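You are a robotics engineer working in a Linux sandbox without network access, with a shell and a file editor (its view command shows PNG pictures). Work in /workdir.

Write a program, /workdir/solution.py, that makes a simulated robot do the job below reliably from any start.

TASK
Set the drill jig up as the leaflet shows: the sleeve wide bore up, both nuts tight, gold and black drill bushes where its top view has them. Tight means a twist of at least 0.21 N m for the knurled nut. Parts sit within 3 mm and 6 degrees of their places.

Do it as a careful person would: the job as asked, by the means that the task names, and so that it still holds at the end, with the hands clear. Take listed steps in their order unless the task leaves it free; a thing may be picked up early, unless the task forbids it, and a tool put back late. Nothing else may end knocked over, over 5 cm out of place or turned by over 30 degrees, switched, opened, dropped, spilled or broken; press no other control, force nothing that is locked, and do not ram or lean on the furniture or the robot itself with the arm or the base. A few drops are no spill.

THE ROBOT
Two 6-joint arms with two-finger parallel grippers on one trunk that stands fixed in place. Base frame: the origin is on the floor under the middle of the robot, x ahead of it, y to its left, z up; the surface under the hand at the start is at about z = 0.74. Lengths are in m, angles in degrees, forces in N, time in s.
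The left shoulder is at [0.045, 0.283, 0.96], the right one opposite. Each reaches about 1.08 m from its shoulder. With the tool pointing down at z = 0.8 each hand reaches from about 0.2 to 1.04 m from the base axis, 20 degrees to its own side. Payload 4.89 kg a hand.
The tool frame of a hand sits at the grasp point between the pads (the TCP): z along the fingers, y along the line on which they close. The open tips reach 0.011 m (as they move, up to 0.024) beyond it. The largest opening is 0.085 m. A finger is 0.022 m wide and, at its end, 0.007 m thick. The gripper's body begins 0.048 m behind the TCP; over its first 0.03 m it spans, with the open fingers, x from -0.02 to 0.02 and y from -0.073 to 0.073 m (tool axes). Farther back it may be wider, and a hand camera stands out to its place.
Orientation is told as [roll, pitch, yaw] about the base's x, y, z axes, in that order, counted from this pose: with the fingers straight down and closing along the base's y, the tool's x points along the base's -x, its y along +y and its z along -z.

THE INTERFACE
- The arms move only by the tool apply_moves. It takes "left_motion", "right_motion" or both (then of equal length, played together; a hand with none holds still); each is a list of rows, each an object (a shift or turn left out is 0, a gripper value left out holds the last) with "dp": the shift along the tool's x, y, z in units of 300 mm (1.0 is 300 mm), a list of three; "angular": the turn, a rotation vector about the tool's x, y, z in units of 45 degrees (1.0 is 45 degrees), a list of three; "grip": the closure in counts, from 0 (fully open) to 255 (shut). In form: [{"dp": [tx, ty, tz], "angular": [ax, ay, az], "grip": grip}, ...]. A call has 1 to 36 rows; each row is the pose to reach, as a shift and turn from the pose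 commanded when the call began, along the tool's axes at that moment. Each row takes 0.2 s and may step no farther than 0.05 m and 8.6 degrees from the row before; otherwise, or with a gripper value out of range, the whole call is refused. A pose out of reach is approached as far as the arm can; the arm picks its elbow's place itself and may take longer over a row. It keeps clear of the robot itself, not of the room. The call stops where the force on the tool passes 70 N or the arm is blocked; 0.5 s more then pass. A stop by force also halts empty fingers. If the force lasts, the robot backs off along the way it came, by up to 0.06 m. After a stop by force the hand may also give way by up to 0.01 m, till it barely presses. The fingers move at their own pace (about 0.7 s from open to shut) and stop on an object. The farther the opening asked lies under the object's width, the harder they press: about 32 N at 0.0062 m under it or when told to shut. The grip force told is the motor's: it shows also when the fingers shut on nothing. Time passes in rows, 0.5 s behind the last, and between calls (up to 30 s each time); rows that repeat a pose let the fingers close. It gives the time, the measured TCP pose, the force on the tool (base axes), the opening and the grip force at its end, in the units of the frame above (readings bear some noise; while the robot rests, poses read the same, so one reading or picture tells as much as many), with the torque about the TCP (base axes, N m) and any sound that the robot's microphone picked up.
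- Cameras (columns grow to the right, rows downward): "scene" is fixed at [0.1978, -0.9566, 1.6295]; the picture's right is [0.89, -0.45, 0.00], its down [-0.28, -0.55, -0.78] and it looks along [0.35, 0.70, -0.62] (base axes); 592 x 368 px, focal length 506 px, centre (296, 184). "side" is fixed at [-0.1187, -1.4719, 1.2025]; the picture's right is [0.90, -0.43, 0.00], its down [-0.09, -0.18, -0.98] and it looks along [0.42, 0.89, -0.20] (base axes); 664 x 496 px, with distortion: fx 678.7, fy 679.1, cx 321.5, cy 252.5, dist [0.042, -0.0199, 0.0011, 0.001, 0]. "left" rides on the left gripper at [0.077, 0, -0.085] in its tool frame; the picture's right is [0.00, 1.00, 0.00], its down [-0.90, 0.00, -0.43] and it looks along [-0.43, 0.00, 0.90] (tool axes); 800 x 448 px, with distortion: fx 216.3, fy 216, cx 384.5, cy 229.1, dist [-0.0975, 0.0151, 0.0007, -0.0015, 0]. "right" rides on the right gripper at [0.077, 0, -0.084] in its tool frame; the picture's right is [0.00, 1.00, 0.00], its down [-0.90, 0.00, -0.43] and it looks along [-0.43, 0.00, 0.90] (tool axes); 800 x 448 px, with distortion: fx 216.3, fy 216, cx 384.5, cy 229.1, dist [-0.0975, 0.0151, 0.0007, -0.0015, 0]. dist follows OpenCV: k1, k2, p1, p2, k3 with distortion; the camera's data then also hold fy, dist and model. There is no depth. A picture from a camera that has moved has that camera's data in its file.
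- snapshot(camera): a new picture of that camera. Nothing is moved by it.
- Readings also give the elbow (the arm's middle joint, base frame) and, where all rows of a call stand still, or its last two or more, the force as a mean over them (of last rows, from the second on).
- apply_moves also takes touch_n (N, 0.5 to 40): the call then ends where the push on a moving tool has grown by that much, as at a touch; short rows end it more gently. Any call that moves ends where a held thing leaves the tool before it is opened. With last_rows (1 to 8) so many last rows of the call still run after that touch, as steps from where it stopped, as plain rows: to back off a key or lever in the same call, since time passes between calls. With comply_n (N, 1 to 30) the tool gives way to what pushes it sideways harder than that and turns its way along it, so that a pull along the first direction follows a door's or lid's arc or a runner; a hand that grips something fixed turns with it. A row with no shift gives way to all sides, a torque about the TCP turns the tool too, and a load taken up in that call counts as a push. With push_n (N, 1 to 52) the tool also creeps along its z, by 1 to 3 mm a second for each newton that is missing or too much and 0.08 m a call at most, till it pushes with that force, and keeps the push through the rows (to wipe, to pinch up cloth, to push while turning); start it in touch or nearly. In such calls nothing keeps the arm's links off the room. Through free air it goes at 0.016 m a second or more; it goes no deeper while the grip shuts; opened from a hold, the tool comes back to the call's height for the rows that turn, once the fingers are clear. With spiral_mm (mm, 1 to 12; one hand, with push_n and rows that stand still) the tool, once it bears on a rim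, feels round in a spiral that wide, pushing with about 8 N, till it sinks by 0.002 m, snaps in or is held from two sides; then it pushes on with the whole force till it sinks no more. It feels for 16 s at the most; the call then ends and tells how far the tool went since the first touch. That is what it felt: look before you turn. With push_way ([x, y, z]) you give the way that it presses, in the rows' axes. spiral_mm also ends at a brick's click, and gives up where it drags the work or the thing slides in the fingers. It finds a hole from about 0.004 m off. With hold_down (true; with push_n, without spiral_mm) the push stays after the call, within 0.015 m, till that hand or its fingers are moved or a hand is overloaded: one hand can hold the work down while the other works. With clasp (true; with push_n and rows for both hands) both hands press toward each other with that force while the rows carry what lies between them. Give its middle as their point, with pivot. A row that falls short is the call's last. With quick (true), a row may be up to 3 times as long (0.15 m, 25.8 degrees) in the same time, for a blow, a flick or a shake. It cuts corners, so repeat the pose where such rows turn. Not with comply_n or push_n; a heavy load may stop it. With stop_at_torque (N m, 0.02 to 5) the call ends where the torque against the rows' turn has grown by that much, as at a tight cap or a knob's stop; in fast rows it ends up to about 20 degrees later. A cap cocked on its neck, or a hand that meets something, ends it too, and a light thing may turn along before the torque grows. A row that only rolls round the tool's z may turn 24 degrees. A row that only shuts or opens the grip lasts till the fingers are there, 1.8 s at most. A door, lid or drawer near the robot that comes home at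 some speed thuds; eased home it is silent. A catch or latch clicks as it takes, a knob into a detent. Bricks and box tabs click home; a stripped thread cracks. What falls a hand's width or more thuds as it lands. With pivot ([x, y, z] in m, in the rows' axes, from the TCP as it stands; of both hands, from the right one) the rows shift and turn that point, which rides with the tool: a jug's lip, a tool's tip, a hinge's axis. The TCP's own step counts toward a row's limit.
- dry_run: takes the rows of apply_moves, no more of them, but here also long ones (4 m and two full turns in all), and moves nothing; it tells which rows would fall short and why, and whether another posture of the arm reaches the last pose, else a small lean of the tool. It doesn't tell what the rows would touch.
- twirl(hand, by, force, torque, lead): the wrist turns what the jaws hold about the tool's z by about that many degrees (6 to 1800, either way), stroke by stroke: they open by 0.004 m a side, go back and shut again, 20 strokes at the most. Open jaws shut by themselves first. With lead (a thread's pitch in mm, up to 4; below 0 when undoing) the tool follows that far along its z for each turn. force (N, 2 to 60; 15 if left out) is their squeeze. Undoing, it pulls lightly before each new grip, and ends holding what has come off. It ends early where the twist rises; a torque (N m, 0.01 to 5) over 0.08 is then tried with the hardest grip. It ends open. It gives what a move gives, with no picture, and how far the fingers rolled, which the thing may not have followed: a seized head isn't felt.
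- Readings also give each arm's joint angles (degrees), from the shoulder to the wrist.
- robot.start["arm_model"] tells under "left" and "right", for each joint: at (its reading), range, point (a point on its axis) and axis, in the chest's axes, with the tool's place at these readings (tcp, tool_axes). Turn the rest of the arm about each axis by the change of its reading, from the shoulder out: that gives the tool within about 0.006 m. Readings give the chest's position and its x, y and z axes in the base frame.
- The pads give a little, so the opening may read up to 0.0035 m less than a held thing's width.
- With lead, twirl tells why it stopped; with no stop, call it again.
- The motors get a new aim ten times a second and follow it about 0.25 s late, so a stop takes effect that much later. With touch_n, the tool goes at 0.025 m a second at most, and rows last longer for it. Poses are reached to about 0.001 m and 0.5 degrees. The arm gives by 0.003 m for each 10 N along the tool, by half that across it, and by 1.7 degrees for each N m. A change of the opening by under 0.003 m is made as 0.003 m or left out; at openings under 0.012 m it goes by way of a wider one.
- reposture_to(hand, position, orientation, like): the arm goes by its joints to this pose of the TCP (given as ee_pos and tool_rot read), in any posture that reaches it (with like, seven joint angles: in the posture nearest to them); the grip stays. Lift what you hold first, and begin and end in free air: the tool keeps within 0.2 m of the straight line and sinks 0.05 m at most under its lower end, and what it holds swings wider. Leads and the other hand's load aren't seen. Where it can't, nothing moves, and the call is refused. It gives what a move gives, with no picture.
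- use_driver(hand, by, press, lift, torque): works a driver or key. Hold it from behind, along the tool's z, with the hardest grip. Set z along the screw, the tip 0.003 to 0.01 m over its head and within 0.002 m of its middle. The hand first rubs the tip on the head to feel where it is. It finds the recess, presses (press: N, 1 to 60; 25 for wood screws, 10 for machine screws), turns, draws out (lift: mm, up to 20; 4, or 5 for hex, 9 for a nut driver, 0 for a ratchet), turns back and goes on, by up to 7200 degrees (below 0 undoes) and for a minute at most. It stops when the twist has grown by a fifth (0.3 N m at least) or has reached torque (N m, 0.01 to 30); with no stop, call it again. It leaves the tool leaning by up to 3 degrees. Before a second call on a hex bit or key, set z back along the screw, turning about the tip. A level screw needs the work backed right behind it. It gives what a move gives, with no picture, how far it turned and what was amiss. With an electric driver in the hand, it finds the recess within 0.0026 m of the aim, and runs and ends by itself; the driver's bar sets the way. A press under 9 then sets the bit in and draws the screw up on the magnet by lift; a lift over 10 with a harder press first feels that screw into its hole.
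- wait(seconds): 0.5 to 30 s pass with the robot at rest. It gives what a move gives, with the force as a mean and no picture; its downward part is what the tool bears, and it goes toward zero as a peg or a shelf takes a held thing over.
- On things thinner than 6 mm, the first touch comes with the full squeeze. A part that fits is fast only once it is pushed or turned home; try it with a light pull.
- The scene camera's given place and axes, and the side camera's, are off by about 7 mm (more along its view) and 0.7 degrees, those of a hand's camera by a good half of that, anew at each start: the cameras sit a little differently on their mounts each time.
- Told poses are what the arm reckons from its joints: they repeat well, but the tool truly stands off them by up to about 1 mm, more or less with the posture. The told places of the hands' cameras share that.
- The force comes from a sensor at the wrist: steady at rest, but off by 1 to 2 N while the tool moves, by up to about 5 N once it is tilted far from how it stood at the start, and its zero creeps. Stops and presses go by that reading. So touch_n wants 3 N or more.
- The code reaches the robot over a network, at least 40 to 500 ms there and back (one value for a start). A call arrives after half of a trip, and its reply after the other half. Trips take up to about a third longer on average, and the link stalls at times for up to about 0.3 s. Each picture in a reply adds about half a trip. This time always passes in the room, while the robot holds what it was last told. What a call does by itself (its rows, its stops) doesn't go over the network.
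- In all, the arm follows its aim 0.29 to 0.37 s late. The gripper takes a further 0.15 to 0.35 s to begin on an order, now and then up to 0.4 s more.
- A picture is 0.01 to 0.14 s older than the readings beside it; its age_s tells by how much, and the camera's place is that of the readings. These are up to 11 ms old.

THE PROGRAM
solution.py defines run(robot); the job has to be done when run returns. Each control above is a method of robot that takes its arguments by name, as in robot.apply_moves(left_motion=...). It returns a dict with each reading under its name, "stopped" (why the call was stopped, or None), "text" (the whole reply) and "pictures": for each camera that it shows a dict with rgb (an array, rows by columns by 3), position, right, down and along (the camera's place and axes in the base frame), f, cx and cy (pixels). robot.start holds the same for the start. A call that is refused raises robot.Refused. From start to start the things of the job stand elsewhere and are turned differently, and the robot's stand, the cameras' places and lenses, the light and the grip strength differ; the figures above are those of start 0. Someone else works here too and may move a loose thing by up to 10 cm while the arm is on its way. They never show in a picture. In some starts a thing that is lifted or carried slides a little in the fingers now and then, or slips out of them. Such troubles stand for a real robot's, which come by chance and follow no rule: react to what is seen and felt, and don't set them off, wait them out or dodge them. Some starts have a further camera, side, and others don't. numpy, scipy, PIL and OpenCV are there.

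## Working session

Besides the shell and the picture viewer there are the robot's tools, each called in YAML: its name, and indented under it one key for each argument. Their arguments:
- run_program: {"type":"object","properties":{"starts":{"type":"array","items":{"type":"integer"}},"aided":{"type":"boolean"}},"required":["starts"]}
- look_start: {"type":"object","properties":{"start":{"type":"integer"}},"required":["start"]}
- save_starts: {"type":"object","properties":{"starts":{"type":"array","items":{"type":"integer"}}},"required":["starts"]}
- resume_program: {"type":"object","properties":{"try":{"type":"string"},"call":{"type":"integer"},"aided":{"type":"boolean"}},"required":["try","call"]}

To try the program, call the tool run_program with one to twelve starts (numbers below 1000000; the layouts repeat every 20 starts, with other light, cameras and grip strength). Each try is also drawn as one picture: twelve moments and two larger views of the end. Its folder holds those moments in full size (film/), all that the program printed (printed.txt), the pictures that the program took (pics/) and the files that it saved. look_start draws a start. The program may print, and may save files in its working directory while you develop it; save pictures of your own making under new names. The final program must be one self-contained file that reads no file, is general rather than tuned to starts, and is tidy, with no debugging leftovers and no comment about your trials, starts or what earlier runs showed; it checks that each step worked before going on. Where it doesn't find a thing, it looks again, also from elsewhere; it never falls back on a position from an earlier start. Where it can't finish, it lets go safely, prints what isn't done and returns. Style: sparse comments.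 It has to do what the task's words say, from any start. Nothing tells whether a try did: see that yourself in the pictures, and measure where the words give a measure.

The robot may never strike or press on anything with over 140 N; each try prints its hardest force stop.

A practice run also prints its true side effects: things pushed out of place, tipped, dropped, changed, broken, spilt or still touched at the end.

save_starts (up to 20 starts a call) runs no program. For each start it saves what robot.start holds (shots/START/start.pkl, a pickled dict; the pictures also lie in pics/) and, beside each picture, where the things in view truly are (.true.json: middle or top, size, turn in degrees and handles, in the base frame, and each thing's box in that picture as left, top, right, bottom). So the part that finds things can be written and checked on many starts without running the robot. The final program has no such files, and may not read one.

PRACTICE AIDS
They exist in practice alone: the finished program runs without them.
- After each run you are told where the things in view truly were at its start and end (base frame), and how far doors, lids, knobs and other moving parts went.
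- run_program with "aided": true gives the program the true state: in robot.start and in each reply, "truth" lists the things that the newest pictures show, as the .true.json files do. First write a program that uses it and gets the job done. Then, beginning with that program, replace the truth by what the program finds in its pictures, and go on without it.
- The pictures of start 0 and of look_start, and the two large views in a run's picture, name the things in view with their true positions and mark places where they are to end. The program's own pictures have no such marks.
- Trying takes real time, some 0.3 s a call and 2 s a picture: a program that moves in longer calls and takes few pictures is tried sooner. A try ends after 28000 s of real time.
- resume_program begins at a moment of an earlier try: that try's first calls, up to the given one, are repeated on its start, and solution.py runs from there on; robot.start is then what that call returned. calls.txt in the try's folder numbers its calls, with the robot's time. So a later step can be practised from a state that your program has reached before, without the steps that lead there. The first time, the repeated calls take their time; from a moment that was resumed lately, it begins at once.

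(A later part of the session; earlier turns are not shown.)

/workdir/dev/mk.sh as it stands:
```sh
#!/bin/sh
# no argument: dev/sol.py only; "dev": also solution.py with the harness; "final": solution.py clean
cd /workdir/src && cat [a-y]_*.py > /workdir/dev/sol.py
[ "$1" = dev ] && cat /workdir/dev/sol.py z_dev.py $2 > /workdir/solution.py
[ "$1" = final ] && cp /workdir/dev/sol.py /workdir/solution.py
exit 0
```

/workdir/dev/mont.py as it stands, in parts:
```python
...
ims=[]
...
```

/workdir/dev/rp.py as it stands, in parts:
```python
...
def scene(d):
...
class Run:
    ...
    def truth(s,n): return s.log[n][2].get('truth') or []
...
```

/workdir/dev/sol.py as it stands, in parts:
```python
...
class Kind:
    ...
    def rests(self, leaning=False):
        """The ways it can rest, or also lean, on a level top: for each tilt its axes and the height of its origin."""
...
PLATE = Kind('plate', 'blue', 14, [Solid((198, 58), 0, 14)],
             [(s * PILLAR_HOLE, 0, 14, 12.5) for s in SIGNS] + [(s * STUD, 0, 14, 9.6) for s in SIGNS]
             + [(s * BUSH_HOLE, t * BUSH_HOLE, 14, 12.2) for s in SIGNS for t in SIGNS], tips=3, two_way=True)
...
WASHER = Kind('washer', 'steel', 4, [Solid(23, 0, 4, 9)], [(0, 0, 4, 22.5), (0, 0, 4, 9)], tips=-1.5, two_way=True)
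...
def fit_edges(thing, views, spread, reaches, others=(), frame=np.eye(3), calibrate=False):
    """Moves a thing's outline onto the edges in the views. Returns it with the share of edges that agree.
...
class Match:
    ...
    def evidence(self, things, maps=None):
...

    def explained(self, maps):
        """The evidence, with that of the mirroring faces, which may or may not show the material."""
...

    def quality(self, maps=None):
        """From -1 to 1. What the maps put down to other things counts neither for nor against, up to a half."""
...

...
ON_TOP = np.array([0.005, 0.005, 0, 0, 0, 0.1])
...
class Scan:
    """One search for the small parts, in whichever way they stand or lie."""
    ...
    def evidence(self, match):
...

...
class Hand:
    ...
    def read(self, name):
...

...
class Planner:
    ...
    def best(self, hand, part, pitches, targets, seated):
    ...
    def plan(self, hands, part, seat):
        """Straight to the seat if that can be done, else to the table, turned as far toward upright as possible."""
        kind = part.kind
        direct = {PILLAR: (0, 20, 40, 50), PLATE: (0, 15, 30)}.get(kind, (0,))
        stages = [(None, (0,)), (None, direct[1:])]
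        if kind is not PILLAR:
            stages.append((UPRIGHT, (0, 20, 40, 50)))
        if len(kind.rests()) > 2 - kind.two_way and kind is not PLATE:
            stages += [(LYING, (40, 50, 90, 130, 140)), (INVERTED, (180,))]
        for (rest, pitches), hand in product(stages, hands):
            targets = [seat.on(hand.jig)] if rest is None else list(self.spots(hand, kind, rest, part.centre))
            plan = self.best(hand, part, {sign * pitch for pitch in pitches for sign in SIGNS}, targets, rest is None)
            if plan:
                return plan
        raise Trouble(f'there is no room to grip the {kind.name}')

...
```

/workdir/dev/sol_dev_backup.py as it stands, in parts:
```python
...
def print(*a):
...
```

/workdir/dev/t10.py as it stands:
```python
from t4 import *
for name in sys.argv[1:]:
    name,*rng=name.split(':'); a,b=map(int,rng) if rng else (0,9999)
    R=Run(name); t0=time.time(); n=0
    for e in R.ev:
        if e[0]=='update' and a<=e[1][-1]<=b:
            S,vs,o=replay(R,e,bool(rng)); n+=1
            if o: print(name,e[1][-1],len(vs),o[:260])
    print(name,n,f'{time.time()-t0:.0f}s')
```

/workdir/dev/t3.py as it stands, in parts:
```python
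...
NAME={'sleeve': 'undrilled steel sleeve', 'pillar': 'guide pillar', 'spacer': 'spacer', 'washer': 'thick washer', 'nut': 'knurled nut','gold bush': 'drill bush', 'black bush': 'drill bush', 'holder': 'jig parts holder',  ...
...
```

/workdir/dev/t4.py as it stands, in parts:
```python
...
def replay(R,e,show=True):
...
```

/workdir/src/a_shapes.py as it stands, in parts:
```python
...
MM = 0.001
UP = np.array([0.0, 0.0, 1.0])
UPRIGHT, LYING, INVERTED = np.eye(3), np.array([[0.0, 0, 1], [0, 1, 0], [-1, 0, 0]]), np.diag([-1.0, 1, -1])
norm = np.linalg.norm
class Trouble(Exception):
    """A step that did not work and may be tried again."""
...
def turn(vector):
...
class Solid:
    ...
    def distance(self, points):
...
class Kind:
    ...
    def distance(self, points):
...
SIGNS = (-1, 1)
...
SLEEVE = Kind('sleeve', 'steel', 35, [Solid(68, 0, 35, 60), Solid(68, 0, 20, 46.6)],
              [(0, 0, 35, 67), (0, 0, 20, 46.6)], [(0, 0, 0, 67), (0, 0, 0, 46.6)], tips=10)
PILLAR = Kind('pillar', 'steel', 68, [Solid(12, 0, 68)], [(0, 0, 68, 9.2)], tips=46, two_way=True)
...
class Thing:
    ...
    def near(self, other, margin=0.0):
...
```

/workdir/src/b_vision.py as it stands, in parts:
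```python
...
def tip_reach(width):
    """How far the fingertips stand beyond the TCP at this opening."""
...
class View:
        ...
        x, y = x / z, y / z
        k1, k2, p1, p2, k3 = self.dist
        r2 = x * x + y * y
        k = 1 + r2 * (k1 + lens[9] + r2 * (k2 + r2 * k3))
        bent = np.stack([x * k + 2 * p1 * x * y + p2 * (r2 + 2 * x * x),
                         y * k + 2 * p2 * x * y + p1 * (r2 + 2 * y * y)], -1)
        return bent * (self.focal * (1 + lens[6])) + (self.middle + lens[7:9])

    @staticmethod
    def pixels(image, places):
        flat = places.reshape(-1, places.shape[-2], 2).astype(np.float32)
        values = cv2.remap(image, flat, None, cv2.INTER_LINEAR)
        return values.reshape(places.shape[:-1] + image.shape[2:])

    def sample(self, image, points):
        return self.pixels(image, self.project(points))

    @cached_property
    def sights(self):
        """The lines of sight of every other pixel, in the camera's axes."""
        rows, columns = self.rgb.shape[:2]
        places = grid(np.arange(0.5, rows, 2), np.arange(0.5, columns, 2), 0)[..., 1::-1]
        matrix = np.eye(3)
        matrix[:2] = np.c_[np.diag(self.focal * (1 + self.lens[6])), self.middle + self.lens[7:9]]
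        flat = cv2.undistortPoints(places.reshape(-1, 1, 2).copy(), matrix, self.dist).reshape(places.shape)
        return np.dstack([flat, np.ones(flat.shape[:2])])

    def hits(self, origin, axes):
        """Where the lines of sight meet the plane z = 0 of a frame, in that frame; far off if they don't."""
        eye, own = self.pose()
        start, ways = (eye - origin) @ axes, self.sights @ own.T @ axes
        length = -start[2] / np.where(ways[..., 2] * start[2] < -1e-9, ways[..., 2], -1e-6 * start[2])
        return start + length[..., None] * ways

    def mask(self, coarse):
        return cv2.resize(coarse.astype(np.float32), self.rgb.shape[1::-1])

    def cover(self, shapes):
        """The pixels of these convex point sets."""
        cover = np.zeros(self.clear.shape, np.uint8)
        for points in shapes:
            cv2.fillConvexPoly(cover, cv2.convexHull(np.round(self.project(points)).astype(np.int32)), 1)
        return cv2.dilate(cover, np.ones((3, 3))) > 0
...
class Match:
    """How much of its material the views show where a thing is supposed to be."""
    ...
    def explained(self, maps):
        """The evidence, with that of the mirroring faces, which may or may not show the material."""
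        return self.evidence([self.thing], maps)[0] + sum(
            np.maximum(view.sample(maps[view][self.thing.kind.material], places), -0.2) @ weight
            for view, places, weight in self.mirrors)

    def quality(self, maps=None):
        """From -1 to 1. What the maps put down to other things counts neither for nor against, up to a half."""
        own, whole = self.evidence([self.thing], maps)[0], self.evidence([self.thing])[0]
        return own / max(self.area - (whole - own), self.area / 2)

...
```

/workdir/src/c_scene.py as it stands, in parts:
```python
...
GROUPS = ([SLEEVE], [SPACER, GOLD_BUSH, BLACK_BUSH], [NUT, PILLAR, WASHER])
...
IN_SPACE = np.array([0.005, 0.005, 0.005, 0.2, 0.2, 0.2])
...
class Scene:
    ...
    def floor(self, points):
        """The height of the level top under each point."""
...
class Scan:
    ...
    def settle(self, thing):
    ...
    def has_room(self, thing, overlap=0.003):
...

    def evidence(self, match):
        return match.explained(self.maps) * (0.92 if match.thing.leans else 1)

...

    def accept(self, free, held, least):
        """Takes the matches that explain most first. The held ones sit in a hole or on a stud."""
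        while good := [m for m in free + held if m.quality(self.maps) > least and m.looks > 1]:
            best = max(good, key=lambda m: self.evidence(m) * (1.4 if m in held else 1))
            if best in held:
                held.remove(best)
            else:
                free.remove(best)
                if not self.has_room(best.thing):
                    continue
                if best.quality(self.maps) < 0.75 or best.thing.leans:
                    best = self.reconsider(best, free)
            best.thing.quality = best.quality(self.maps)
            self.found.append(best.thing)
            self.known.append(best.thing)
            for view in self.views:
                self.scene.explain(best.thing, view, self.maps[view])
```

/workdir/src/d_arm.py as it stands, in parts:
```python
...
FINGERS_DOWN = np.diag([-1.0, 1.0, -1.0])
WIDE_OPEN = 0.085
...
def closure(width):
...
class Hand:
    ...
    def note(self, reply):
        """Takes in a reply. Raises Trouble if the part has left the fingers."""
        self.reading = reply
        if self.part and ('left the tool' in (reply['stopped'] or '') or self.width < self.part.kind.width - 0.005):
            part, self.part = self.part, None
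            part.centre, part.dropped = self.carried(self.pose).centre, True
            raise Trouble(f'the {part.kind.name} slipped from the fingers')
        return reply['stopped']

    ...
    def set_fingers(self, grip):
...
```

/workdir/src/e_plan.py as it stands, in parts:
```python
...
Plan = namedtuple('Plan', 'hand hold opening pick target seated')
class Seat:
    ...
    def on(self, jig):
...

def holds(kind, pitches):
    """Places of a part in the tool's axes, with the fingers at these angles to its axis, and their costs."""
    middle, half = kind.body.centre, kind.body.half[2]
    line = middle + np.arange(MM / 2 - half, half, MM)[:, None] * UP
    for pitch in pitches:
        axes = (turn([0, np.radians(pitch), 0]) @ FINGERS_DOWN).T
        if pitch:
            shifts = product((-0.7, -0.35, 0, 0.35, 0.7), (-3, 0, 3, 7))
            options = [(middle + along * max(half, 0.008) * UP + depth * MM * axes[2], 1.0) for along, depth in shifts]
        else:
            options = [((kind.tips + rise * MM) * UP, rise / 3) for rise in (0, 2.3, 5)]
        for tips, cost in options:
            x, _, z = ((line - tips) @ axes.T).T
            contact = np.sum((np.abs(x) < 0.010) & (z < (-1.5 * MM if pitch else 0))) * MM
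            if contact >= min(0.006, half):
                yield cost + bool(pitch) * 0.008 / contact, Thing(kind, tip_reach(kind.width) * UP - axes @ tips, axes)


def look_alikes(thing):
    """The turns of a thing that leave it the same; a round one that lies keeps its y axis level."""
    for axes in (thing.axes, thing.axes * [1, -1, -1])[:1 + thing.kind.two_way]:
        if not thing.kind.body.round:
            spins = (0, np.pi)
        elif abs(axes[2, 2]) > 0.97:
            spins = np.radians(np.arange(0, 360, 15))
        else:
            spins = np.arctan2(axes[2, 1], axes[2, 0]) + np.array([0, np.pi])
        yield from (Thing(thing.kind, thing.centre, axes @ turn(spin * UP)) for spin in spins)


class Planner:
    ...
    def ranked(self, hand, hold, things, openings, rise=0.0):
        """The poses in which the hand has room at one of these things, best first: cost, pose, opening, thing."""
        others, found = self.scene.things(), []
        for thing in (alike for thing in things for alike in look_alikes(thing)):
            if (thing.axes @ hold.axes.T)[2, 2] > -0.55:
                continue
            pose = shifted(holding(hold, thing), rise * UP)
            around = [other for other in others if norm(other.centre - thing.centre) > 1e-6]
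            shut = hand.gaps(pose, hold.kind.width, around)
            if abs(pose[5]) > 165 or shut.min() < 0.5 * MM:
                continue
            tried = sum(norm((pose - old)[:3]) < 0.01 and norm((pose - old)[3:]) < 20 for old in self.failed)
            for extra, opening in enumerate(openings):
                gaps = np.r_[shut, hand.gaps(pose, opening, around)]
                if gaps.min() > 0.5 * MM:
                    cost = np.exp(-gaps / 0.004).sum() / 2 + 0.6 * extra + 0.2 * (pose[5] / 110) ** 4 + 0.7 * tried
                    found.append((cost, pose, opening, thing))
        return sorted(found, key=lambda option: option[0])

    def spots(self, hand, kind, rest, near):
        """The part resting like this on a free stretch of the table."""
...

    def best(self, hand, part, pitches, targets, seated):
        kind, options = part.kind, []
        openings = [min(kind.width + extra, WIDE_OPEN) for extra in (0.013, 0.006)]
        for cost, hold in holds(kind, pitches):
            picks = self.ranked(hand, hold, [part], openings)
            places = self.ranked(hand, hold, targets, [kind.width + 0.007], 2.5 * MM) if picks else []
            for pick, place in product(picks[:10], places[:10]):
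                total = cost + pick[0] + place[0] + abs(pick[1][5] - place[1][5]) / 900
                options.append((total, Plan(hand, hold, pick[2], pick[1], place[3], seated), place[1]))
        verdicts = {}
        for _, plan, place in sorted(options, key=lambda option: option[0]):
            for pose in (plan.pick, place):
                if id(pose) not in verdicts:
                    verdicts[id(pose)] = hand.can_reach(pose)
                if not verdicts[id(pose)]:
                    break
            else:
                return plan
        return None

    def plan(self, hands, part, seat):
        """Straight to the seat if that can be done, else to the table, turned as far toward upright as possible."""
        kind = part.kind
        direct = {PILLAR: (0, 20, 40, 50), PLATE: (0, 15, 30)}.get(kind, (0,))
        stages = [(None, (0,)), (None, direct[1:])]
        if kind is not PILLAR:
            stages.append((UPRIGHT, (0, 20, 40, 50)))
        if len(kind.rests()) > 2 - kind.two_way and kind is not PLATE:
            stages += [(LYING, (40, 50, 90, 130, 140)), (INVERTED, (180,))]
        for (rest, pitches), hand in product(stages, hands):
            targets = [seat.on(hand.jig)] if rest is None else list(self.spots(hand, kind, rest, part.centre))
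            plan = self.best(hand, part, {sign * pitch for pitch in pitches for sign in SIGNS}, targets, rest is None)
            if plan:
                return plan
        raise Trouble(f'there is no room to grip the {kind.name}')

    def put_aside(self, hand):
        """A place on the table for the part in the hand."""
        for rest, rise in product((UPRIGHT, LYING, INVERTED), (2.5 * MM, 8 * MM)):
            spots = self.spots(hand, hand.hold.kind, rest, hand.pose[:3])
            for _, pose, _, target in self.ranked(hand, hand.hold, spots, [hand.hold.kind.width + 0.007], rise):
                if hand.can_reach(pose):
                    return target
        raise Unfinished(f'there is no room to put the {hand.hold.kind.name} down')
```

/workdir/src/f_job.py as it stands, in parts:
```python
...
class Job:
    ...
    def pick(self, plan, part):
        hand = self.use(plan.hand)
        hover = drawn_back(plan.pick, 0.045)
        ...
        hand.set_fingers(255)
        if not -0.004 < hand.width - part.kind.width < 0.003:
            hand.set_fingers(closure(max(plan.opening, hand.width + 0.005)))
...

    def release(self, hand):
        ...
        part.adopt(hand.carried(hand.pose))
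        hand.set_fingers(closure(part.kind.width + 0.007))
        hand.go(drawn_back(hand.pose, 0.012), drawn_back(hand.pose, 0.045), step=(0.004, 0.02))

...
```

```bash
cd /workdir; cat dev/t4.py; cat dev/rp.py; cat dev/lg.py
```

```text
from t3 import *
import time
def replay(R,e,show=True):
    _,ns,low,high,places,before,after=e
    S=scene(before); vs=[R.view(n) for n in ns]; t0=time.time()
    S.update(vs,low,high,[th(p) for p in places])
    truth=[t for n in ns for t in R.truth(n)]
    o=''
    for p in S.loose:
        c=[t for t in truth if t['name']==NAME[p.kind.name]]
        if p.lost: o+=f' | {p.kind.name} LOST'; continue
        if not np.all((p.centre[:2]>low)&(p.centre[:2]<high)): continue
        t=min(c,key=lambda t:norm(p.centre-t['centre'])) if c else None
        if not t: o+=f' | {p.kind.name} ?'; continue
        err=norm(p.centre-t['centre'])*1e3; dt=abs(p.tilt-t['tilt']); dt=min(dt,abs(180-dt)) if not p.kind.two_way else min(dt,abs(180-p.tilt-t['tilt']))
        if show or err>2.5 or abs(p.tilt-t['tilt'])>8 and not(p.kind.two_way and dt<8): o+=f' | {p.kind.name} {err:.1f}mm t{p.tilt:.0f}/{t["tilt"]} q{p.quality:.2f}'
    o+=''.join(f' STRAY {p.kind.name} {np.round(p.centre,3)}' for p in S.strays)
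    return S,vs,o
if __name__=='__main__':
    R=Run(sys.argv[1]); a,b=int(sys.argv[2]),int(sys.argv[3])
    for e in R.ev:
        if e[0]=='update' and a<=e[1][-1]<=b:
            S,vs,o=replay(R,e,len(sys.argv)>4)
            if o: print(e[1][-1],len(vs),o)
import sys; sys.path.insert(0,'/workdir/dev')
from sol import *
import sol,pickle,glob,os
KINDS={k.name:k for k in vars(sol).values() if isinstance(k,Kind)}
def th(t):
    if not t: return None
    T=Thing(KINDS[t[0]],t[1],t[2]); T.lost,T.dropped,T.quality=t[3:]; return T
def scene(d):
    S=Scene(); S.level,S.low,S.high=d['level'],d['low'],d['high']
    S.base,S.holder,S.leaflet=th(d['base']),th(d['holder']),th(d['leaflet'])
    for k in ('loose','fitted','strays'): setattr(S,k,[th(t) for t in d[k]])
    return S
class Run:
    def __init__(s,name):
        s.name=name; d=pickle.load(open(f'/workdir/runs/{name}/log.pkl','rb')); s.log,s.ev,s.views=d['log'],d['ev'],d['views']
        fs=sorted([f for f in glob.glob(f'/workdir/runs/{name}/pics/*.png') if not os.path.basename(f).startswith('000_')],key=lambda f:int(os.path.basename(f).split('_')[0]))
        ns=[i for i,e in enumerate(s.log) if e[0]=='snapshot']
        s.files=dict(zip(ns[::-1],fs[::-1]))
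    def rgb(s,n): return cv2.imread(s.files[n])[...,::-1]
    def view(s,n):
        v=s.views[n]; c=Camera(); c.lens=v['lens']; c.casts=list(v['casts'])
        p=dict(s.log[n][2]['pictures'][v['side']]); p['rgb']=s.rgb(n)
        V=View(p,c,(v['pose'][:3],tool_axes(v['pose'])),v['width'],scene(v['scene'])); V.n=n; V.width=v['width']; V.side=v['side']; return V
    def truth(s,n): return s.log[n][2].get('truth') or []
if __name__=='__main__':
    R=Run(sys.argv[1]); os.system(f'python3 /workdir/dev/mont.py /workdir/dev/m.png {sys.argv[2]} {sys.argv[3]} 0 '+' '.join(R.files[int(n)] for n in sys.argv[4:]))
import pickle,sys,numpy as np
d=pickle.load(open(f'runs/{sys.argv[1]}/log.pkl','rb'))
a,b=int(sys.argv[2]),int(sys.argv[3]); key=sys.argv[4] if len(sys.argv)>4 else None
side='right'
for i,(n,kw,r) in enumerate(d['log']):
    for s in ('left','right'):
        if s+'_motion' in kw or kw.get('hand')==s or kw.get('camera')==s: side=s
    if a<=i<=b and n=='snapshot':
        print(i,'snap',side,[(np.round(t['centre'],4).tolist(),t['tilt']) for t in r.get('truth') or [] if key and key in t['name']])
    elif a<=i<=b:
        o={k:v for k,v in kw.items() if 'motion' not in k}
        rows=kw.get(side+'_motion') or []
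        if 'refused' in r: print(i,n,r); continue
        print(i,r.get('t'),n[:5],side[0],len(rows),rows[-1].get('grip','') if rows else '',o if n!='snapshot' else '',r[side+'_ee_pos'],r[side+'_tool_rot'],r[side+'_width'],r[side+'_force'],(r['stopped'] or '')[:90],r.get('sound',''),r.get('heard',''))
        if 0:
            print('      ',[(np.round(t['centre'],4).tolist(),t['tilt']) for t in r['truth'] if key in t['name']])
```

```bash
cd /workdir; python3 - <<'E'
import re
p='src/e_plan.py'; s=open(p).read()
s=s.replace("if len(kind.rests()) > 2 - kind.two_way and kind is not PLATE:","if kind not in (PLATE, WASHER):")
open(p,'w').write(s)
E
dev/mk.sh; cd dev; cp sol.py /tmp/sol_snapshot.py
(timeout 560 python3 t10.py 010_start2 010_start6 010_start8 010_start9 > /tmp/r1.txt 2>&1 &) ; timeout 560 python3 t10.py 010_start10 012_start11 012_start18 > /tmp/r2.txt 2>&1; sleep 20; cat /tmp/r1.txt /tmp/r2.txt
```

```text
010_start2 48 8  | nut 4.6mm t180/0 q0.89
010_start2 58 2  STRAY nut [ 0.849 -0.192  0.749]
010_start2 80 2  STRAY nut [ 0.849 -0.192  0.749]
010_start2 99 2  STRAY nut [ 0.849 -0.192  0.749]
010_start2 119 2  STRAY nut [ 0.849 -0.192  0.749]
010_start2 139 2  STRAY nut [ 0.849 -0.192  0.749]
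010_start2 155 2  STRAY nut [ 0.849 -0.192  0.749]
010_start2 174 2  STRAY nut [ 0.849 -0.192  0.749]
010_start2 197 2  STRAY nut [ 0.849 -0.192  0.749]
010_start2 216 2  | nut 3.3mm t180/0 q0.85 STRAY nut [ 0.849 -0.192  0.749]
010_start2 232 2  STRAY nut [ 0.849 -0.192  0.749]
010_start2 270 2  STRAY nut [ 0.849 -0.192  0.749]
010_start2 317 2  STRAY nut [ 0.849 -0.192  0.749]
010_start2 335 2  STRAY nut [ 0.849 -0.192  0.749]
010_start2 357 2  STRAY nut [ 0.849 -0.192  0.749]
010_start2 378 2  STRAY nut [ 0.849 -0.192  0.749]
010_start2 16 15s
010_start6 297 2  | gold bush LOST
010_start6 24 22s
010_start8 312 2  STRAY black bush [ 0.611 -0.089  0.778]
010_start8 331 2  STRAY spacer [ 0.613 -0.093  0.775] STRAY black bush [ 0.663 -0.078  0.778]
010_start8 351 2  STRAY spacer [ 0.613 -0.093  0.775]
010_start8 372 2  STRAY spacer [ 0.613 -0.093  0.775] STRAY black bush [ 0.664 -0.086  0.777]
010_start8 15 17s
010_start9 15 15s
010_start10 15 14s
012_start11 83 2  | sleeve 2.7mm t90/90 q0.94
012_start11 163 2  | pillar 12.3mm t20/0 q0.97
012_start11 538 2  | black bush LOST
012_start11 557 8  | black bush 6.3mm t90/124 q0.76
012_start11 563 2  | black bush 5.9mm t90/124 q0.83
012_start11 30 33s
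012_start18 46 7  | pillar LOST
012_start18 113 2  | pillar 11.7mm t20/0 q0.89
012_start18 428 2  | black bush 0.9mm t90/74 q0.84
012_start18 447 2  | black bush 1.1mm t90/74 q0.87
012_start18 27 22s
```

```bash
cd /workdir/dev; python3 t10.py 012_start11:163:163 012_start18:113:113 010_start2:48:48 010_start2:216:216 010_start6:297:297 012_start11:538:563 012_start18:428:428; grep -n -E "^#(15[0-9]|16[0-9]|17[0-9]) " ../runs/012_start11/notes.txt; grep -n -E "^#(10[0-9]|11[0-9]|12[0-9]) " ../runs/012_start18/notes.txt;  grep -n -E "^#(48|216|232) " ../runs/010_start2/notes.txt; grep -n -E "^#(29[0-9]|30[0-9]) " ../runs/010_start6/notes.txt; python3 rp.py 012_start11 2 1 161 163
```

```text
012_start11 163 2  | pillar 12.3mm t20/0 q0.97 | gold bush 0.6mm t0/0 q0.98 | black bush 1.0mm t0/0 q0.92
012_start11 1 1s
012_start18 113 2  | pillar 11.7mm t20/0 q0.89 | gold bush 0.9mm t0/0 q0.92 | black bush 0.9mm t0/0 q0.92
012_start18 1 2s
010_start2 48 8  | sleeve 0.3mm t0/0 q0.92 | pillar 1.6mm t0/0 q0.79 | pillar 1.2mm t0/0 q0.73 | spacer 1.2mm t0/0 q0.89 | spacer 0.7mm t0/0 q0.87 | plate 1.1mm t0/0 q0.00 | washer 1.1mm t0/0 q0.94 | washer 0.5mm t0/0 q0.93 | nut 0.9mm t0/0 q0.95 | nut 4.6mm t180/0 q0.89 | bl
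010_start2 1 8s
010_start2 216 2  | washer 0.8mm t0/0 q0.99 | nut 3.3mm t180/0 q0.85 STRAY nut [ 0.849 -0.192  0.749]
010_start2 1 1s
010_start6 297 2  | nut 1.1mm t90/90 q0.88 | nut 1.5mm t0/0 q0.97 | gold bush LOST
010_start6 1 1s
012_start11 538 2  | black bush LOST
012_start11 557 8  | black bush 6.3mm t90/124 q0.76
012_start11 563 2  | black bush 5.9mm t90/124 q0.83
012_start11 3 6s
012_start18 428 2  | black bush 1.2mm t0/0 q0.91 | gold bush 0.8mm t0/0 q0.98 | black bush 0.9mm t90/74 q0.84
012_start18 1 1s
28:#154 372s SAB pillar [665.1, -121.2, 862.3]
29:#156 376s  insert
30:#156 376s !! Trying again: the pillar slipped from the fingers.
31:#163 389s update 2 0.3s pillar [0.665, -0.123, 0.798] t0 q0.89
32:#163 389s PLAN pillar q0.89 err[0.2, 0.1, 0.0] tilt0/0 right [0.0, 0.0, 0.0] [0.0, 0.0, 60.1] seat
33:#166 394s  sighted pillar [0.2, 0.9, 0.0] err[0.4, 1.0, 0.0] tilt0/0
34:#178 423s  insert down[-0.1, 0.1, -0.3]
17:#104 222s SAB pillar [719.5, -29.1, 822.0]
18:#106 225s  insert
19:#106 225s !! Trying again: the pillar slipped from the fingers.
20:#113 236s update 2 0.5s pillar [0.72, -0.029, 0.774] t0 q0.72
21:#113 236s PLAN pillar q0.72 err[-0.2, -0.5, -0.3] tilt0/0 right [0.0, 0.0, -60.0] [0.0, 0.0, -60.0] seat
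22:#115 242s  sighted pillar [0.6, 0.1, 0.0] err[0.4, -0.4, -0.3] tilt0/0
23:#125 264s  insert down[0.0, 0.3, 0.2]
24:#128 268s  sighted pillar [-0.2, -0.0, 0.0] err[0.2, -0.8, -0.5] tilt0/0
44:#216 404s update 2 0.3s  STRAY nut [0.849, -0.192, 0.749]
45:#216 404s PLAN washer q0.99 err[0.1, 0.8, -0.3] tilt0/0 right [0.0, 0.0, -30.0] [0.0, 0.0, -75.0] seat
49:#232 435s update 2 0.3s  STRAY nut [0.849, -0.192, 0.749]
50:#232 435s PLAN nut q0.99 err[0.3, -0.0, -0.8] tilt0/0 right [0.0, 0.0, 30.0] [0.0, 0.0, 30.0] seat
67:#297 715s update 2 0.3s gold bush LOST
68:#297 715s PLAN nut q0.86 err[0.7, -0.6, -0.8] tilt90/90 left [-0.0, -40.0, 76.7] [-0.0, 50.0, 60.0] table t0
69:#302 734s  sighted nut NO err[0.7, -0.6, -0.8] tilt90/90
70:#302 734s !! Trying again: the nut is no longer where it was.
```

View /workdir/dev/m.png

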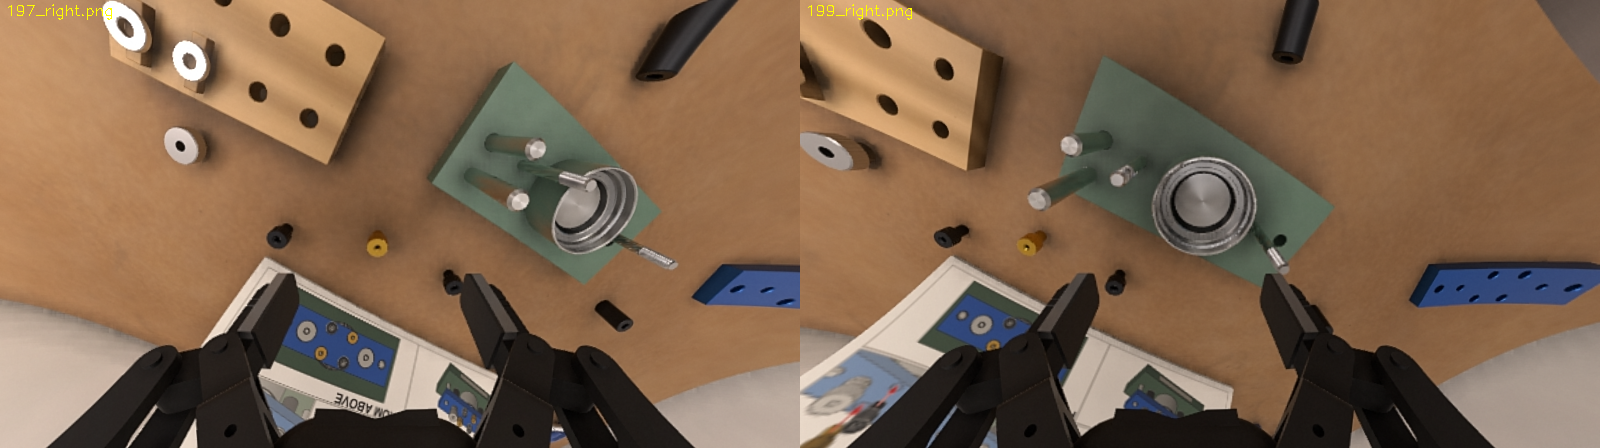

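```bash
cd /workdir/dev; cat > t12.py <<'E'
from t4 import *
import sol
R=Run(sys.argv[1]); n=int(sys.argv[2]); kn=sys.argv[3]
old=Scan.accept
def acc(s,free,held,least):
    if least>0.4:
        for m in sorted([m for m in free if m.thing.kind.name==kn],key=lambda m:-s.evidence(m))[:int(sys.argv[4]) if len(sys.argv)>4 else 8]:
            print(np.round(m.thing.centre,4),f't{m.thing.tilt:.0f} ev{m.evidence([m.thing],s.maps)[0]:.0f} ex{m.explained(s.maps):.0f} q{m.quality(s.maps):.2f} share {fit_edges(m.thing,s.views,ON_TOP/8,(6,4,2,1.5))[1]:.2f} {fit_edges(m.thing,s.views,ON_TOP,(6,4,2,1.5))[1]:.2f}')
    return old(s,free,held,least)
Scan.accept=acc
for e in R.ev:
    if e[0]=='update' and e[1][-1]==n: print(replay(R,e)[2]); print([(np.round(t['centre'],4).tolist(),t['tilt']) for t in R.truth(n) if t['name']==NAME[kn]])
E
python3 t12.py 010_start2 216 nut; python3 t12.py 010_start2 232 nut; python3 t12.py 010_start2 48 nut;  python3 t12.py 012_start16 447 nut
```

```text
[ 0.3536 -0.4238  0.7492] t180 ev516 ex604 q0.85 share 0.48 0.48
[ 0.3551 -0.4211  0.7492] t0 ev624 ex596 q0.97 share 1.00 1.00
[ 0.3551 -0.421   0.7492] t0 ev624 ex595 q0.97 share 1.00 1.00
[ 0.3589 -0.4205  0.7547] t90 ev320 ex557 q0.86 share 0.22 0.23
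[ 0.4353 -0.303   0.7747] t90 ev222 ex290 q0.58 share 0.12 0.33
[ 0.4408 -0.3043  0.7692] t180 ev171 ex263 q0.23 share 0.19 0.15
[ 0.4387 -0.3053  0.7692] t0 ev133 ex138 q0.16 share 0.18 0.22
 | washer 0.8mm t0/0 q0.99 | nut 3.3mm t180/0 q0.85 STRAY nut [ 0.849 -0.192  0.749]
[([0.382, -0.003, 0.75], 0), ([0.355, -0.421, 0.75], 0)]
[ 0.3823 -0.003   0.7492] t0 ev885 ex896 q0.99 share 1.00 1.00
[ 0.3823 -0.003   0.7492] t0 ev885 ex896 q0.99 share 1.00 1.00
[ 0.3856 -0.003   0.7523] t51 ev126 ex901 q0.83 share 0.24 0.33
[ 0.383  -0.0026  0.7555] t150 ev499 ex897 q0.96 share 0.36 0.36
[ 0.3844 -0.0051  0.7547] t90 ev430 ex822 q0.90 share 0.20 0.26
[ 0.384  -0.0023  0.7492] t180 ev745 ex815 q0.89 share 0.27 0.35
[ 0.3819 -0.0051  0.7516] t20 ev791 ex853 q0.95 share 0.65 0.61
[ 0.3858 -0.0035  0.7573] t130 ev277 ex838 q0.93 share 0.20 0.30
 | nut 0.8mm t0/0 q0.99 | black bush 0.9mm t0/0 q0.83 STRAY nut [ 0.849 -0.192  0.749]
[([0.382, -0.003, 0.75], 0), ([0.355, -0.421, 0.75], 0)]
[ 0.3816 -0.003   0.7492] t0 ev1176 ex1170 q0.95 share 0.91 0.92
[ 0.3815 -0.003   0.7547] t90 ev655 ex971 q0.90 share 0.24 0.26
[ 0.383  -0.0031  0.7492] t180 ev741 ex852 q0.66 share 0.40 0.41
[ 0.3555 -0.4255  0.7492] t180 ev441 ex611 q0.89 share 0.42 0.48
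[ 0.3548 -0.4203  0.7492] t0 ev561 ex581 q0.97 share 1.00 1.00
[ 0.3513 -0.418   0.7547] t90 ev284 ex437 q0.96 share 0.15 0.25
[ 0.4589 -0.2693  0.7747] t90 ev155 ex333 q0.34 share 0.22 0.36
[ 0.4583 -0.2714  0.7692] t180 ev149 ex227 q0.18 share 0.38 0.28
 | sleeve 0.3mm t0/0 q0.92 | pillar 1.6mm t0/0 q0.79 | pillar 1.2mm t0/0 q0.73 | spacer 1.2mm t0/0 q0.89 | spacer 0.7mm t0/0 q0.87 | plate 1.1mm t0/0 q0.00 | washer 1.1mm t0/0 q0.94 | washer 0.5mm t0/0 q0.93 | nut 0.9mm t0/0 q0.95 | nut 4.6mm t180/0 q0.89 | black bush 0.9mm t0/0 q0.82 | gold bush 0.3mm t0/0 q0.93 | gold bush 0.8mm t0/0 q0.92 | black bush 0.3mm t0/0 q0.82
[([0.382, -0.003, 0.75], 0), ([0.355, -0.421, 0.75], 0)]
[ 0.5285 -0.0825  0.7493] t180 ev799 ex850 q0.99 share 0.98 0.97
[ 0.5289 -0.0825  0.7493] t180 ev794 ex836 q0.99 share 0.98 0.98
[ 0.5281 -0.0844  0.7556] t150 ev448 ex818 q0.84 share 0.47 0.50
[ 0.5285 -0.0846  0.7493] t0 ev585 ex677 q0.67 share 0.26 0.46
[ 0.5281 -0.0871  0.7548] t90 ev326 ex671 q0.72 share 0.24 0.31
[ 0.5251 -0.0816  0.7574] t130 ev150 ex703 q0.71 share 0.37 0.36
[ 0.5251 -0.086   0.7525] t35 ev350 ex689 q0.78 share 0.32 0.35
[ 0.5261 -0.0868  0.7524] t51 ev276 ex672 q0.85 share 0.24 0.23
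 | nut 0.8mm t180/180 q0.99 | nut LOST | gold bush 0.8mm t0/0 q0.97
[([0.529, -0.082, 0.749], 180), ([0.674, 0.072, 0.753], 51)]
```

```bash
cd /workdir; python3 - <<'E'
p='src/c_scene.py'; s=open(p).read()
a=s.index("    def evidence(self, match):\n        return match.explained")
b=s.index("    def accept(self, free, held, least):")
s=s[:a]+'''    def steady(self, thing):
        """Whether the thing's middle is over the points on which it rests."""
        skin = thing.skin
        gaps = np.min([skin[:, 2] - self.scene.level] + [o.distance(skin) for o in self.known if o.near(thing)], 0)
        feet = (skin - thing.centre)[gaps < max(gaps.min(), 0) + 0.003, :2] / MM
        return cv2.pointPolygonTest(cv2.convexHull(feet.astype(np.float32)), (0, 0), True) > -3

    def evidence(self, match):
        return match.explained(self.maps) * (0.92 if match.thing.leans else 1)

    def on_edges(self, thing, spread=ON_TOP / 8):
        others = [other for other in self.known if other.near(thing, 0.04)]
        return fit_edges(thing, self.views, spread, (6, 4, 2, 1.5), others)

    def reconsider(self, match, rivals=()):
        """Tries every part of that material, in every way it can rest, on the same spot, and lets the edges decide."""
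        thing = match.thing
        spot = np.r_[thing.centre[:2], self.scene.floor(thing.centre)]
        group = next(kinds for kinds in GROUPS if thing.kind in kinds)
        rivals = [rival for rival in rivals if norm(rival.thing.centre - thing.centre) < thing.kind.reach]
        rivals += [self.settle(Thing(kind, spot + height * UP, axes)) for kind in group
                   if kind.material == thing.kind.material for turns, height in kind.rests() for axes in turns[::2]]
        rivals = sorted([match] + [rival for rival in rivals if rival.looks > 1], key=self.evidence, reverse=True)
        trials = []
        for rival in rivals:
            if len(trials) < 12 and all(norm(rival.thing.skin - other.thing.skin, axis=1).max() > MM
                                        for other, _ in trials if other.thing.kind is rival.thing.kind):
                trials.append((rival, self.on_edges(rival.thing)[1]))
                if rival.thing.leans:
                    fit, share = self.on_edges(rival.thing, IN_SPACE)
                    trials.append((Match(fit, self.views, self.known), share))
        verdicts = [(0, match)]
        for trial, share in trials:
            if self.has_room(trial.thing) and trial.thing.skin[:, 2].min() > self.scene.level - 0.003:
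                score = max(self.evidence(trial), 0) * trial.quality(self.maps) * max(share, 0.4)
                verdicts.append((score if self.steady(trial.thing) else 0.6 * score, trial))
        return max(verdicts, key=lambda verdict: verdict[0])[1]

'''+s[b:]
s=s.replace("if best.quality(self.maps) < 0.75 or best.thing.leans:","if best.quality(self.maps) < 0.75 or best.thing.leans or self.on_edges(best.thing)[1] < 0.7:")
open(p,'w').write(s)
E
dev/mk.sh; cd dev
(timeout 560 python3 t10.py 010_start2 010_start6 010_start8 010_start9 012_start12 012_start13 012_start16 > /tmp/r1.txt 2>&1 &) ; timeout 560 python3 t10.py 010_start10 012_start11 012_start18 > /tmp/r2.txt 2>&1; sleep 70; cat /tmp/r1.txt /tmp/r2.txt | grep -v "2  STRAY nut \[ 0.849"
```

```text
010_start10 15 23s
012_start11 83 2  | sleeve 2.7mm t90/90 q0.94
012_start11 163 2  | pillar 12.3mm t20/0 q0.97
012_start11 538 2  | black bush LOST
012_start11 557 8  | black bush 6.3mm t90/124 q0.76
012_start11 563 2  | black bush 5.9mm t90/124 q0.85
012_start11 30 53s
012_start18 46 7  | pillar LOST
012_start18 113 2  | pillar 11.7mm t20/0 q0.89
012_start18 27 41s
```

```bash
cd /workdir/dev; cat /tmp/r1.txt | grep -v "2  STRAY nut \[ 0.849"; python3 t12.py 012_start11 163 pillar; python3 t12.py 012_start18 113 pillar; python3 t12.py 012_start11 563 "black bush"; python3 rp.py 012_start11 2 1 561 563
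```

```text
[ 0.6738 -0.1144  0.798 ] t20 ev89 ex10 q0.97 share 0.43 0.50
[ 0.6577 -0.114   0.798 ] t20 ev72 ex-0 q0.96 share 0.50 0.43
[ 0.6652 -0.1229  0.798 ] t0 ev74 ex-3 q0.89 share 1.00 1.00
[ 0.6655 -0.134   0.798 ] t20 ev76 ex-19 q0.96 share 0.43 0.46
[ 0.6824 -0.14    0.7953] t35 ev34 ex-58 q0.45 share 0.18 0.29
[ 0.6572 -0.0995  0.7953] t35 ev24 ex-59 q0.29 share 0.21 0.36
[ 0.6475 -0.1105  0.7953] t35 ev-4 ex-109 q-0.04 share 0.14 0.29
[ 0.6673 -0.1443  0.7953] t35 ev5 ex-116 q0.05 share 0.25 0.29
 | pillar 12.3mm t20/0 q0.97 | gold bush 0.6mm t0/0 q0.98 | black bush 1.0mm t0/0 q0.92
[([0.637, -0.123, 0.782], 0), ([0.665, -0.123, 0.798], 0)]
[ 0.7287 -0.0212  0.7737] t20 ev56 ex-18 q0.89 share 0.46 0.71
[ 0.7198 -0.0295  0.7737] t0 ev49 ex-33 q0.72 share 0.93 0.96
[ 0.7127 -0.0216  0.7737] t20 ev44 ex-45 q0.80 share 0.50 0.39
[ 0.7423 -0.0268  0.771 ] t35 ev36 ex-50 q0.38 share 0.39 0.61
[ 0.7291 -0.0108  0.771 ] t35 ev11 ex-51 q0.18 share 0.21 0.46
[ 0.7052 -0.0381  0.771 ] t35 ev2 ex-124 q0.06 share 0.25 0.61
[ 0.7037 -0.0248  0.771 ] t35 ev-14 ex-146 q-0.40 share 0.29 0.36
 | pillar 11.7mm t20/0 q0.89 | gold bush 0.9mm t0/0 q0.92 | black bush 0.9mm t0/0 q0.92
[([0.687, 0.027, 0.782], 0), ([0.72, -0.029, 0.774], 0)]
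[ 0.8502 -0.0633  0.7495] t90 ev415 ex415 q0.83 share 0.16 0.22
[ 0.8506 -0.0651  0.7495] t90 ev394 ex394 q0.83 share 0.32 0.23
[ 0.8498 -0.0625  0.7495] t73 ev388 ex388 q0.75 share 0.44 0.45
[ 0.8468 -0.0647  0.753 ] t180 ev353 ex353 q0.81 share 0.21 0.32
[ 0.8493 -0.0648  0.7534] t110 ev368 ex368 q0.90 share 0.00 0.00
[ 0.8439 -0.0667  0.753 ] t0 ev309 ex309 q0.66 share 0.16 0.40
[ 0.8456 -0.0635  0.7528] t51 ev330 ex330 q0.62 share 0.34 0.40
[ 0.8417 -0.0655  0.756 ] t150 ev308 ex308 q0.76 share 0.33 0.34
 | black bush 5.9mm t90/124 q0.85
[([0.656, -0.058, 0.812], 0), ([0.618, -0.02, 0.812], 0), ([0.849, -0.065, 0.755], 124), ([0.618, -0.058, 0.812], 0)]
```

```bash
cd /workdir; python3 - <<'E'
p='src/b_vision.py'; s=open(p).read()
old=s[s.index("        return self.evidence([self.thing], maps)[0] + sum("):s.index("    def quality(self, maps=None):")]
s=s.replace(old,'''        mirrored = sum(np.maximum(view.sample(maps[view][self.thing.kind.material], places), -0.2) @ weight
                       for view, places, weight in self.mirrors)
        return self.evidence([self.thing], maps)[0] + max(mirrored, 0)

''')
open(p,'w').write(s)
E
sleep 45; cat /tmp/r1.txt | grep -v "2  STRAY nut \[ 0.849"; dev/mk.sh; cd dev; python3 t10.py 012_start11:163:163 012_start18:113:113
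```

```text
012_start11 163 2  | pillar 0.2mm t0/0 q0.89 | gold bush 0.6mm t0/0 q0.98 | black bush 1.0mm t0/0 q0.92
012_start11 1 2s
012_start18 113 2  | pillar 0.6mm t0/0 q0.72 | gold bush 0.9mm t0/0 q0.92 | black bush 0.9mm t0/0 q0.92
012_start18 1 2s
```

View /workdir/dev/m.png

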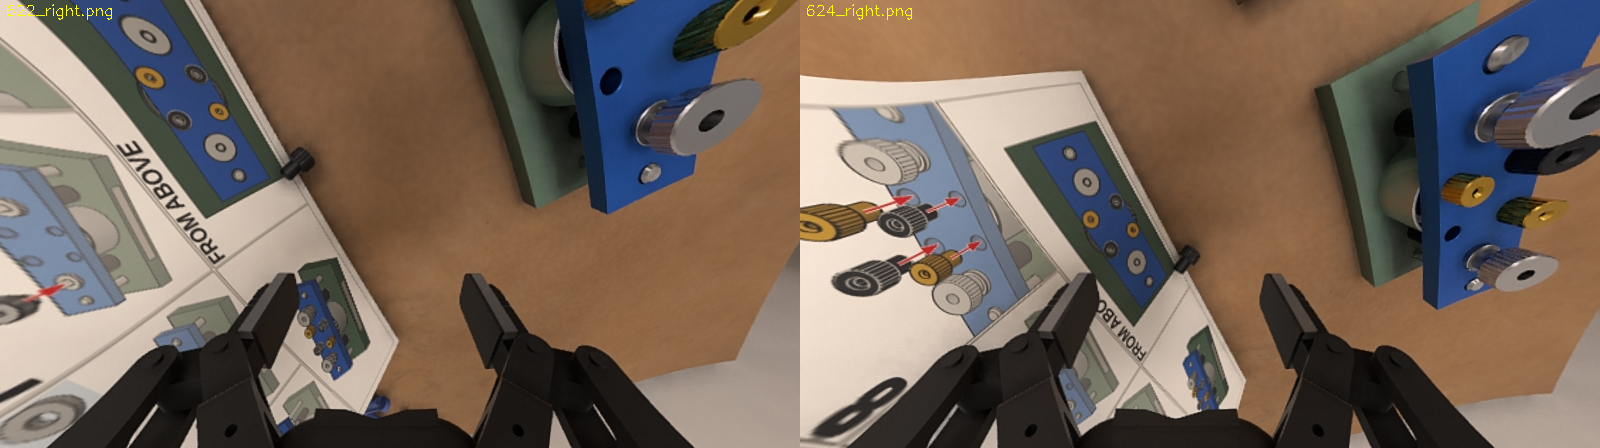

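```bash
cd /workdir; python3 - <<'E'
p='src/e_plan.py'; s=open(p).read()
a=s.index("def holds(kind, pitches):"); b=s.index("def look_alikes(thing):")
s=s[:a]+'''def holds(kind, pitches, asides=(0,)):
    """Places of a part in the tool's axes, with the fingers at these angles to its axis, and their costs.

    asides: by how many mm the fingers may stand to one side of it."""
    middle, half = kind.body.centre, kind.body.half[2]
    line = middle + np.arange(MM / 2 - half, half, MM)[:, None] * UP
    for pitch, aside in product(pitches, asides):
        axes = (turn([0, np.radians(pitch), 0]) @ FINGERS_DOWN).T
        if pitch:
            shifts = product((-0.7, -0.35, 0, 0.35, 0.7), (-3, 0, 3, 7))
            options = [(middle + along * max(half, 0.008) * UP + depth * MM * axes[2], 1.0) for along, depth in shifts]
        else:
            options = [((kind.tips + rise * MM) * UP, rise / 3) for rise in (0, 2.3, 5)]
        for tips, cost in options:
            tips = tips + aside * MM * axes[0]
            x, _, z = ((line - tips) @ axes.T).T
            contact = np.sum((np.abs(x) < 0.010) & (z < (-1.5 * MM if pitch else 0))) * MM
            if contact >= min(0.006, half):
                cost += abs(aside) / 7 + bool(pitch) * 0.008 / contact
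                yield cost, Thing(kind, tip_reach(kind.width) * UP - axes @ tips, axes)


def end_holds(kind, asides):
    """The same for a lying part that is taken by its ends."""
    for sign, aside, depth in product(SIGNS, asides, (3, 0.4 * kind.width / MM)):
        axes = np.array([[0, -sign, 0], [0, 0, sign], [-1, 0, 0]])
        yield abs(aside) / 7 + 3 / depth, Thing(kind, [aside * MM, 0, tip_reach(2 * kind.half) - depth * MM], axes)


'''+s[b:]
s=s.replace("shut = hand.gaps(pose, hold.kind.width, around)","shut = hand.gaps(pose, hold.span, around)")
a=s.index("    def best(self, hand, part, pitches, targets, seated):"); b=s.index("        verdicts = {}")
s=s[:a]+'''    def best(self, hand, part, ways, targets, seated):
        options = []
        for cost, hold in ways:
            picks = self.ranked(hand, hold, [part], [min(hold.span + extra, WIDE_OPEN) for extra in (0.013, 0.006)])
            places = self.ranked(hand, hold, targets, [hold.span + 0.007], 2.5 * MM) if picks else []
            for pick, place in product(picks[:10], places[:10]):
                total = cost + pick[0] + place[0] + abs(pick[1][5] - place[1][5]) / 900
                options.append((total, Plan(hand, hold, pick[2], pick[1], place[3], seated), place[1]))
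'''+s[b:]
a=s.index("    def plan(self, hands, part, seat):"); b=s.index("    def put_aside(self, hand):")
s=s[:a]+'''    @staticmethod
    def stages(part):
        """Holds, each set with how the part then rests on the table (None: in its seat), the most direct first."""
        kind = part.kind

        def ways(pitches, asides=(0,)):
            return list(holds(kind, {sign * pitch for pitch in pitches for sign in SIGNS}, asides))

        if kind is PLATE or not part.leans:
            yield None, ways([0])
            yield None, ways({PILLAR: (20, 40, 50), PLATE: (15, 30)}.get(kind, ()))
        rests = [(UPRIGHT, (0, 20, 40, 50))] * (kind is not PILLAR)
        rests += [(LYING, (20, 40, 50, 70, 90, 130, 140)), (INVERTED, (180,))] * (kind not in (PLATE, WASHER))
        for (rest, pitches), asides in product(rests, ([0], [-7, 7])):
            yield rest, ways(pitches, asides)
        if kind not in (PLATE, WASHER, SLEEVE):
            yield LYING, list(end_holds(kind, (0, -4, 4, -7.5, 7.5)))

    def plan(self, hands, part, seat):
        """Straight to the seat if that can be done, else to the table, turned as far toward upright as possible."""
        for (rest, ways), hand in product(self.stages(part), hands):
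            targets = [seat.on(hand.jig)] if rest is None else list(self.spots(hand, part.kind, rest, part.centre))
            if plan := self.best(hand, part, ways, targets, rest is None):
                return plan
        raise Trouble(f'there is no room to grip the {part.kind.name}')

'''+s[b:]
s=s.replace("[hand.hold.kind.width + 0.007], rise)","[hand.hold.span + 0.007], rise)")
open(p,'w').write(s)
p='src/d_arm.py'; s=open(p).read()
s=s.replace("self.width < self.part.kind.width - 0.005","self.width < self.hold.span - 0.005")
open(p,'w').write(s)
p='src/f_job.py'; s=open(p).read()
s=s.replace("hand.width - part.kind.width < 0.003","hand.width - plan.hold.span < 0.003")
s=s.replace("hand.set_fingers(closure(part.kind.width + 0.007))","hand.set_fingers(closure(hand.hold.span + 0.007))")
open(p,'w').write(s)
E
cat /tmp/r1.txt | grep -v "2  STRAY nut \[ 0.849"; grep -n "kind.width" src/[d-f]*.py; ls dev; cat dev/t5.py 2>/dev/null | head -40
```

```text
src/e_plan.py:43:                yield cost, Thing(kind, tip_reach(kind.width) * UP - axes @ tips, axes)
src/e_plan.py:48:    for sign, aside, depth in product(SIGNS, asides, (3, 0.4 * kind.width / MM)):
src/e_plan.py:96:        height = kind.width / 2 if rest is LYING else kind.half
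src/e_plan.py:110:                   for _, pose, _, _ in self.ranked(hand, hold, [thing], [thing.kind.width + 0.013], 0.01))
ba.py
ba1.py
c1.py
cam.py
dbg.py
lg.py
lib0.py
lib1.py
log4.pkl
log5.pkl
m.png
m2.png
mk.sh
mont.py
p1.py
p2.py
rp.py
sab.py
scenes0.png
scenes1.png
sm.sh
sol.py
sol_dev_backup.py
summ.py
summ.txt
t1.py
t10.py
t11.py
t12.py
t2.py
t3.py
t4.py
t5.py
t6.py
t7.py
t8.py
t9.py
v1.py
v10.py
v11.py
v12.py
v13.py
v14.py
v15.py
v16.py
v17.py
v2.py
v3.py
v4.py
v5.py
v6.py
v7.py
v8.py
v9.py
from t4 import *
import resource
def rss(): return resource.getrusage(resource.RUSAGE_SELF).ru_maxrss//1024
print('start',rss())
R=Run('008_start3'); print('log',rss())
e=[e for e in R.ev if e[0]=='update'][0]
vs=[R.view(n) for n in e[1]]; print('views',rss())
S=scene(e[5]); S.update(vs,e[2],e[3],[]); print('update',rss())
for name in ('007_start0','007_start1','007_start14','007_start15','008_start3','008_start4','008_start5','008_start7','008_start17'):
    R=Run(name)
    for side in ('right','left'):
        v=[v for v in R.views.values() if v['side']==side][-1]
        print(name,side,np.round(v['lens']/LENS_SPREAD,1))
```

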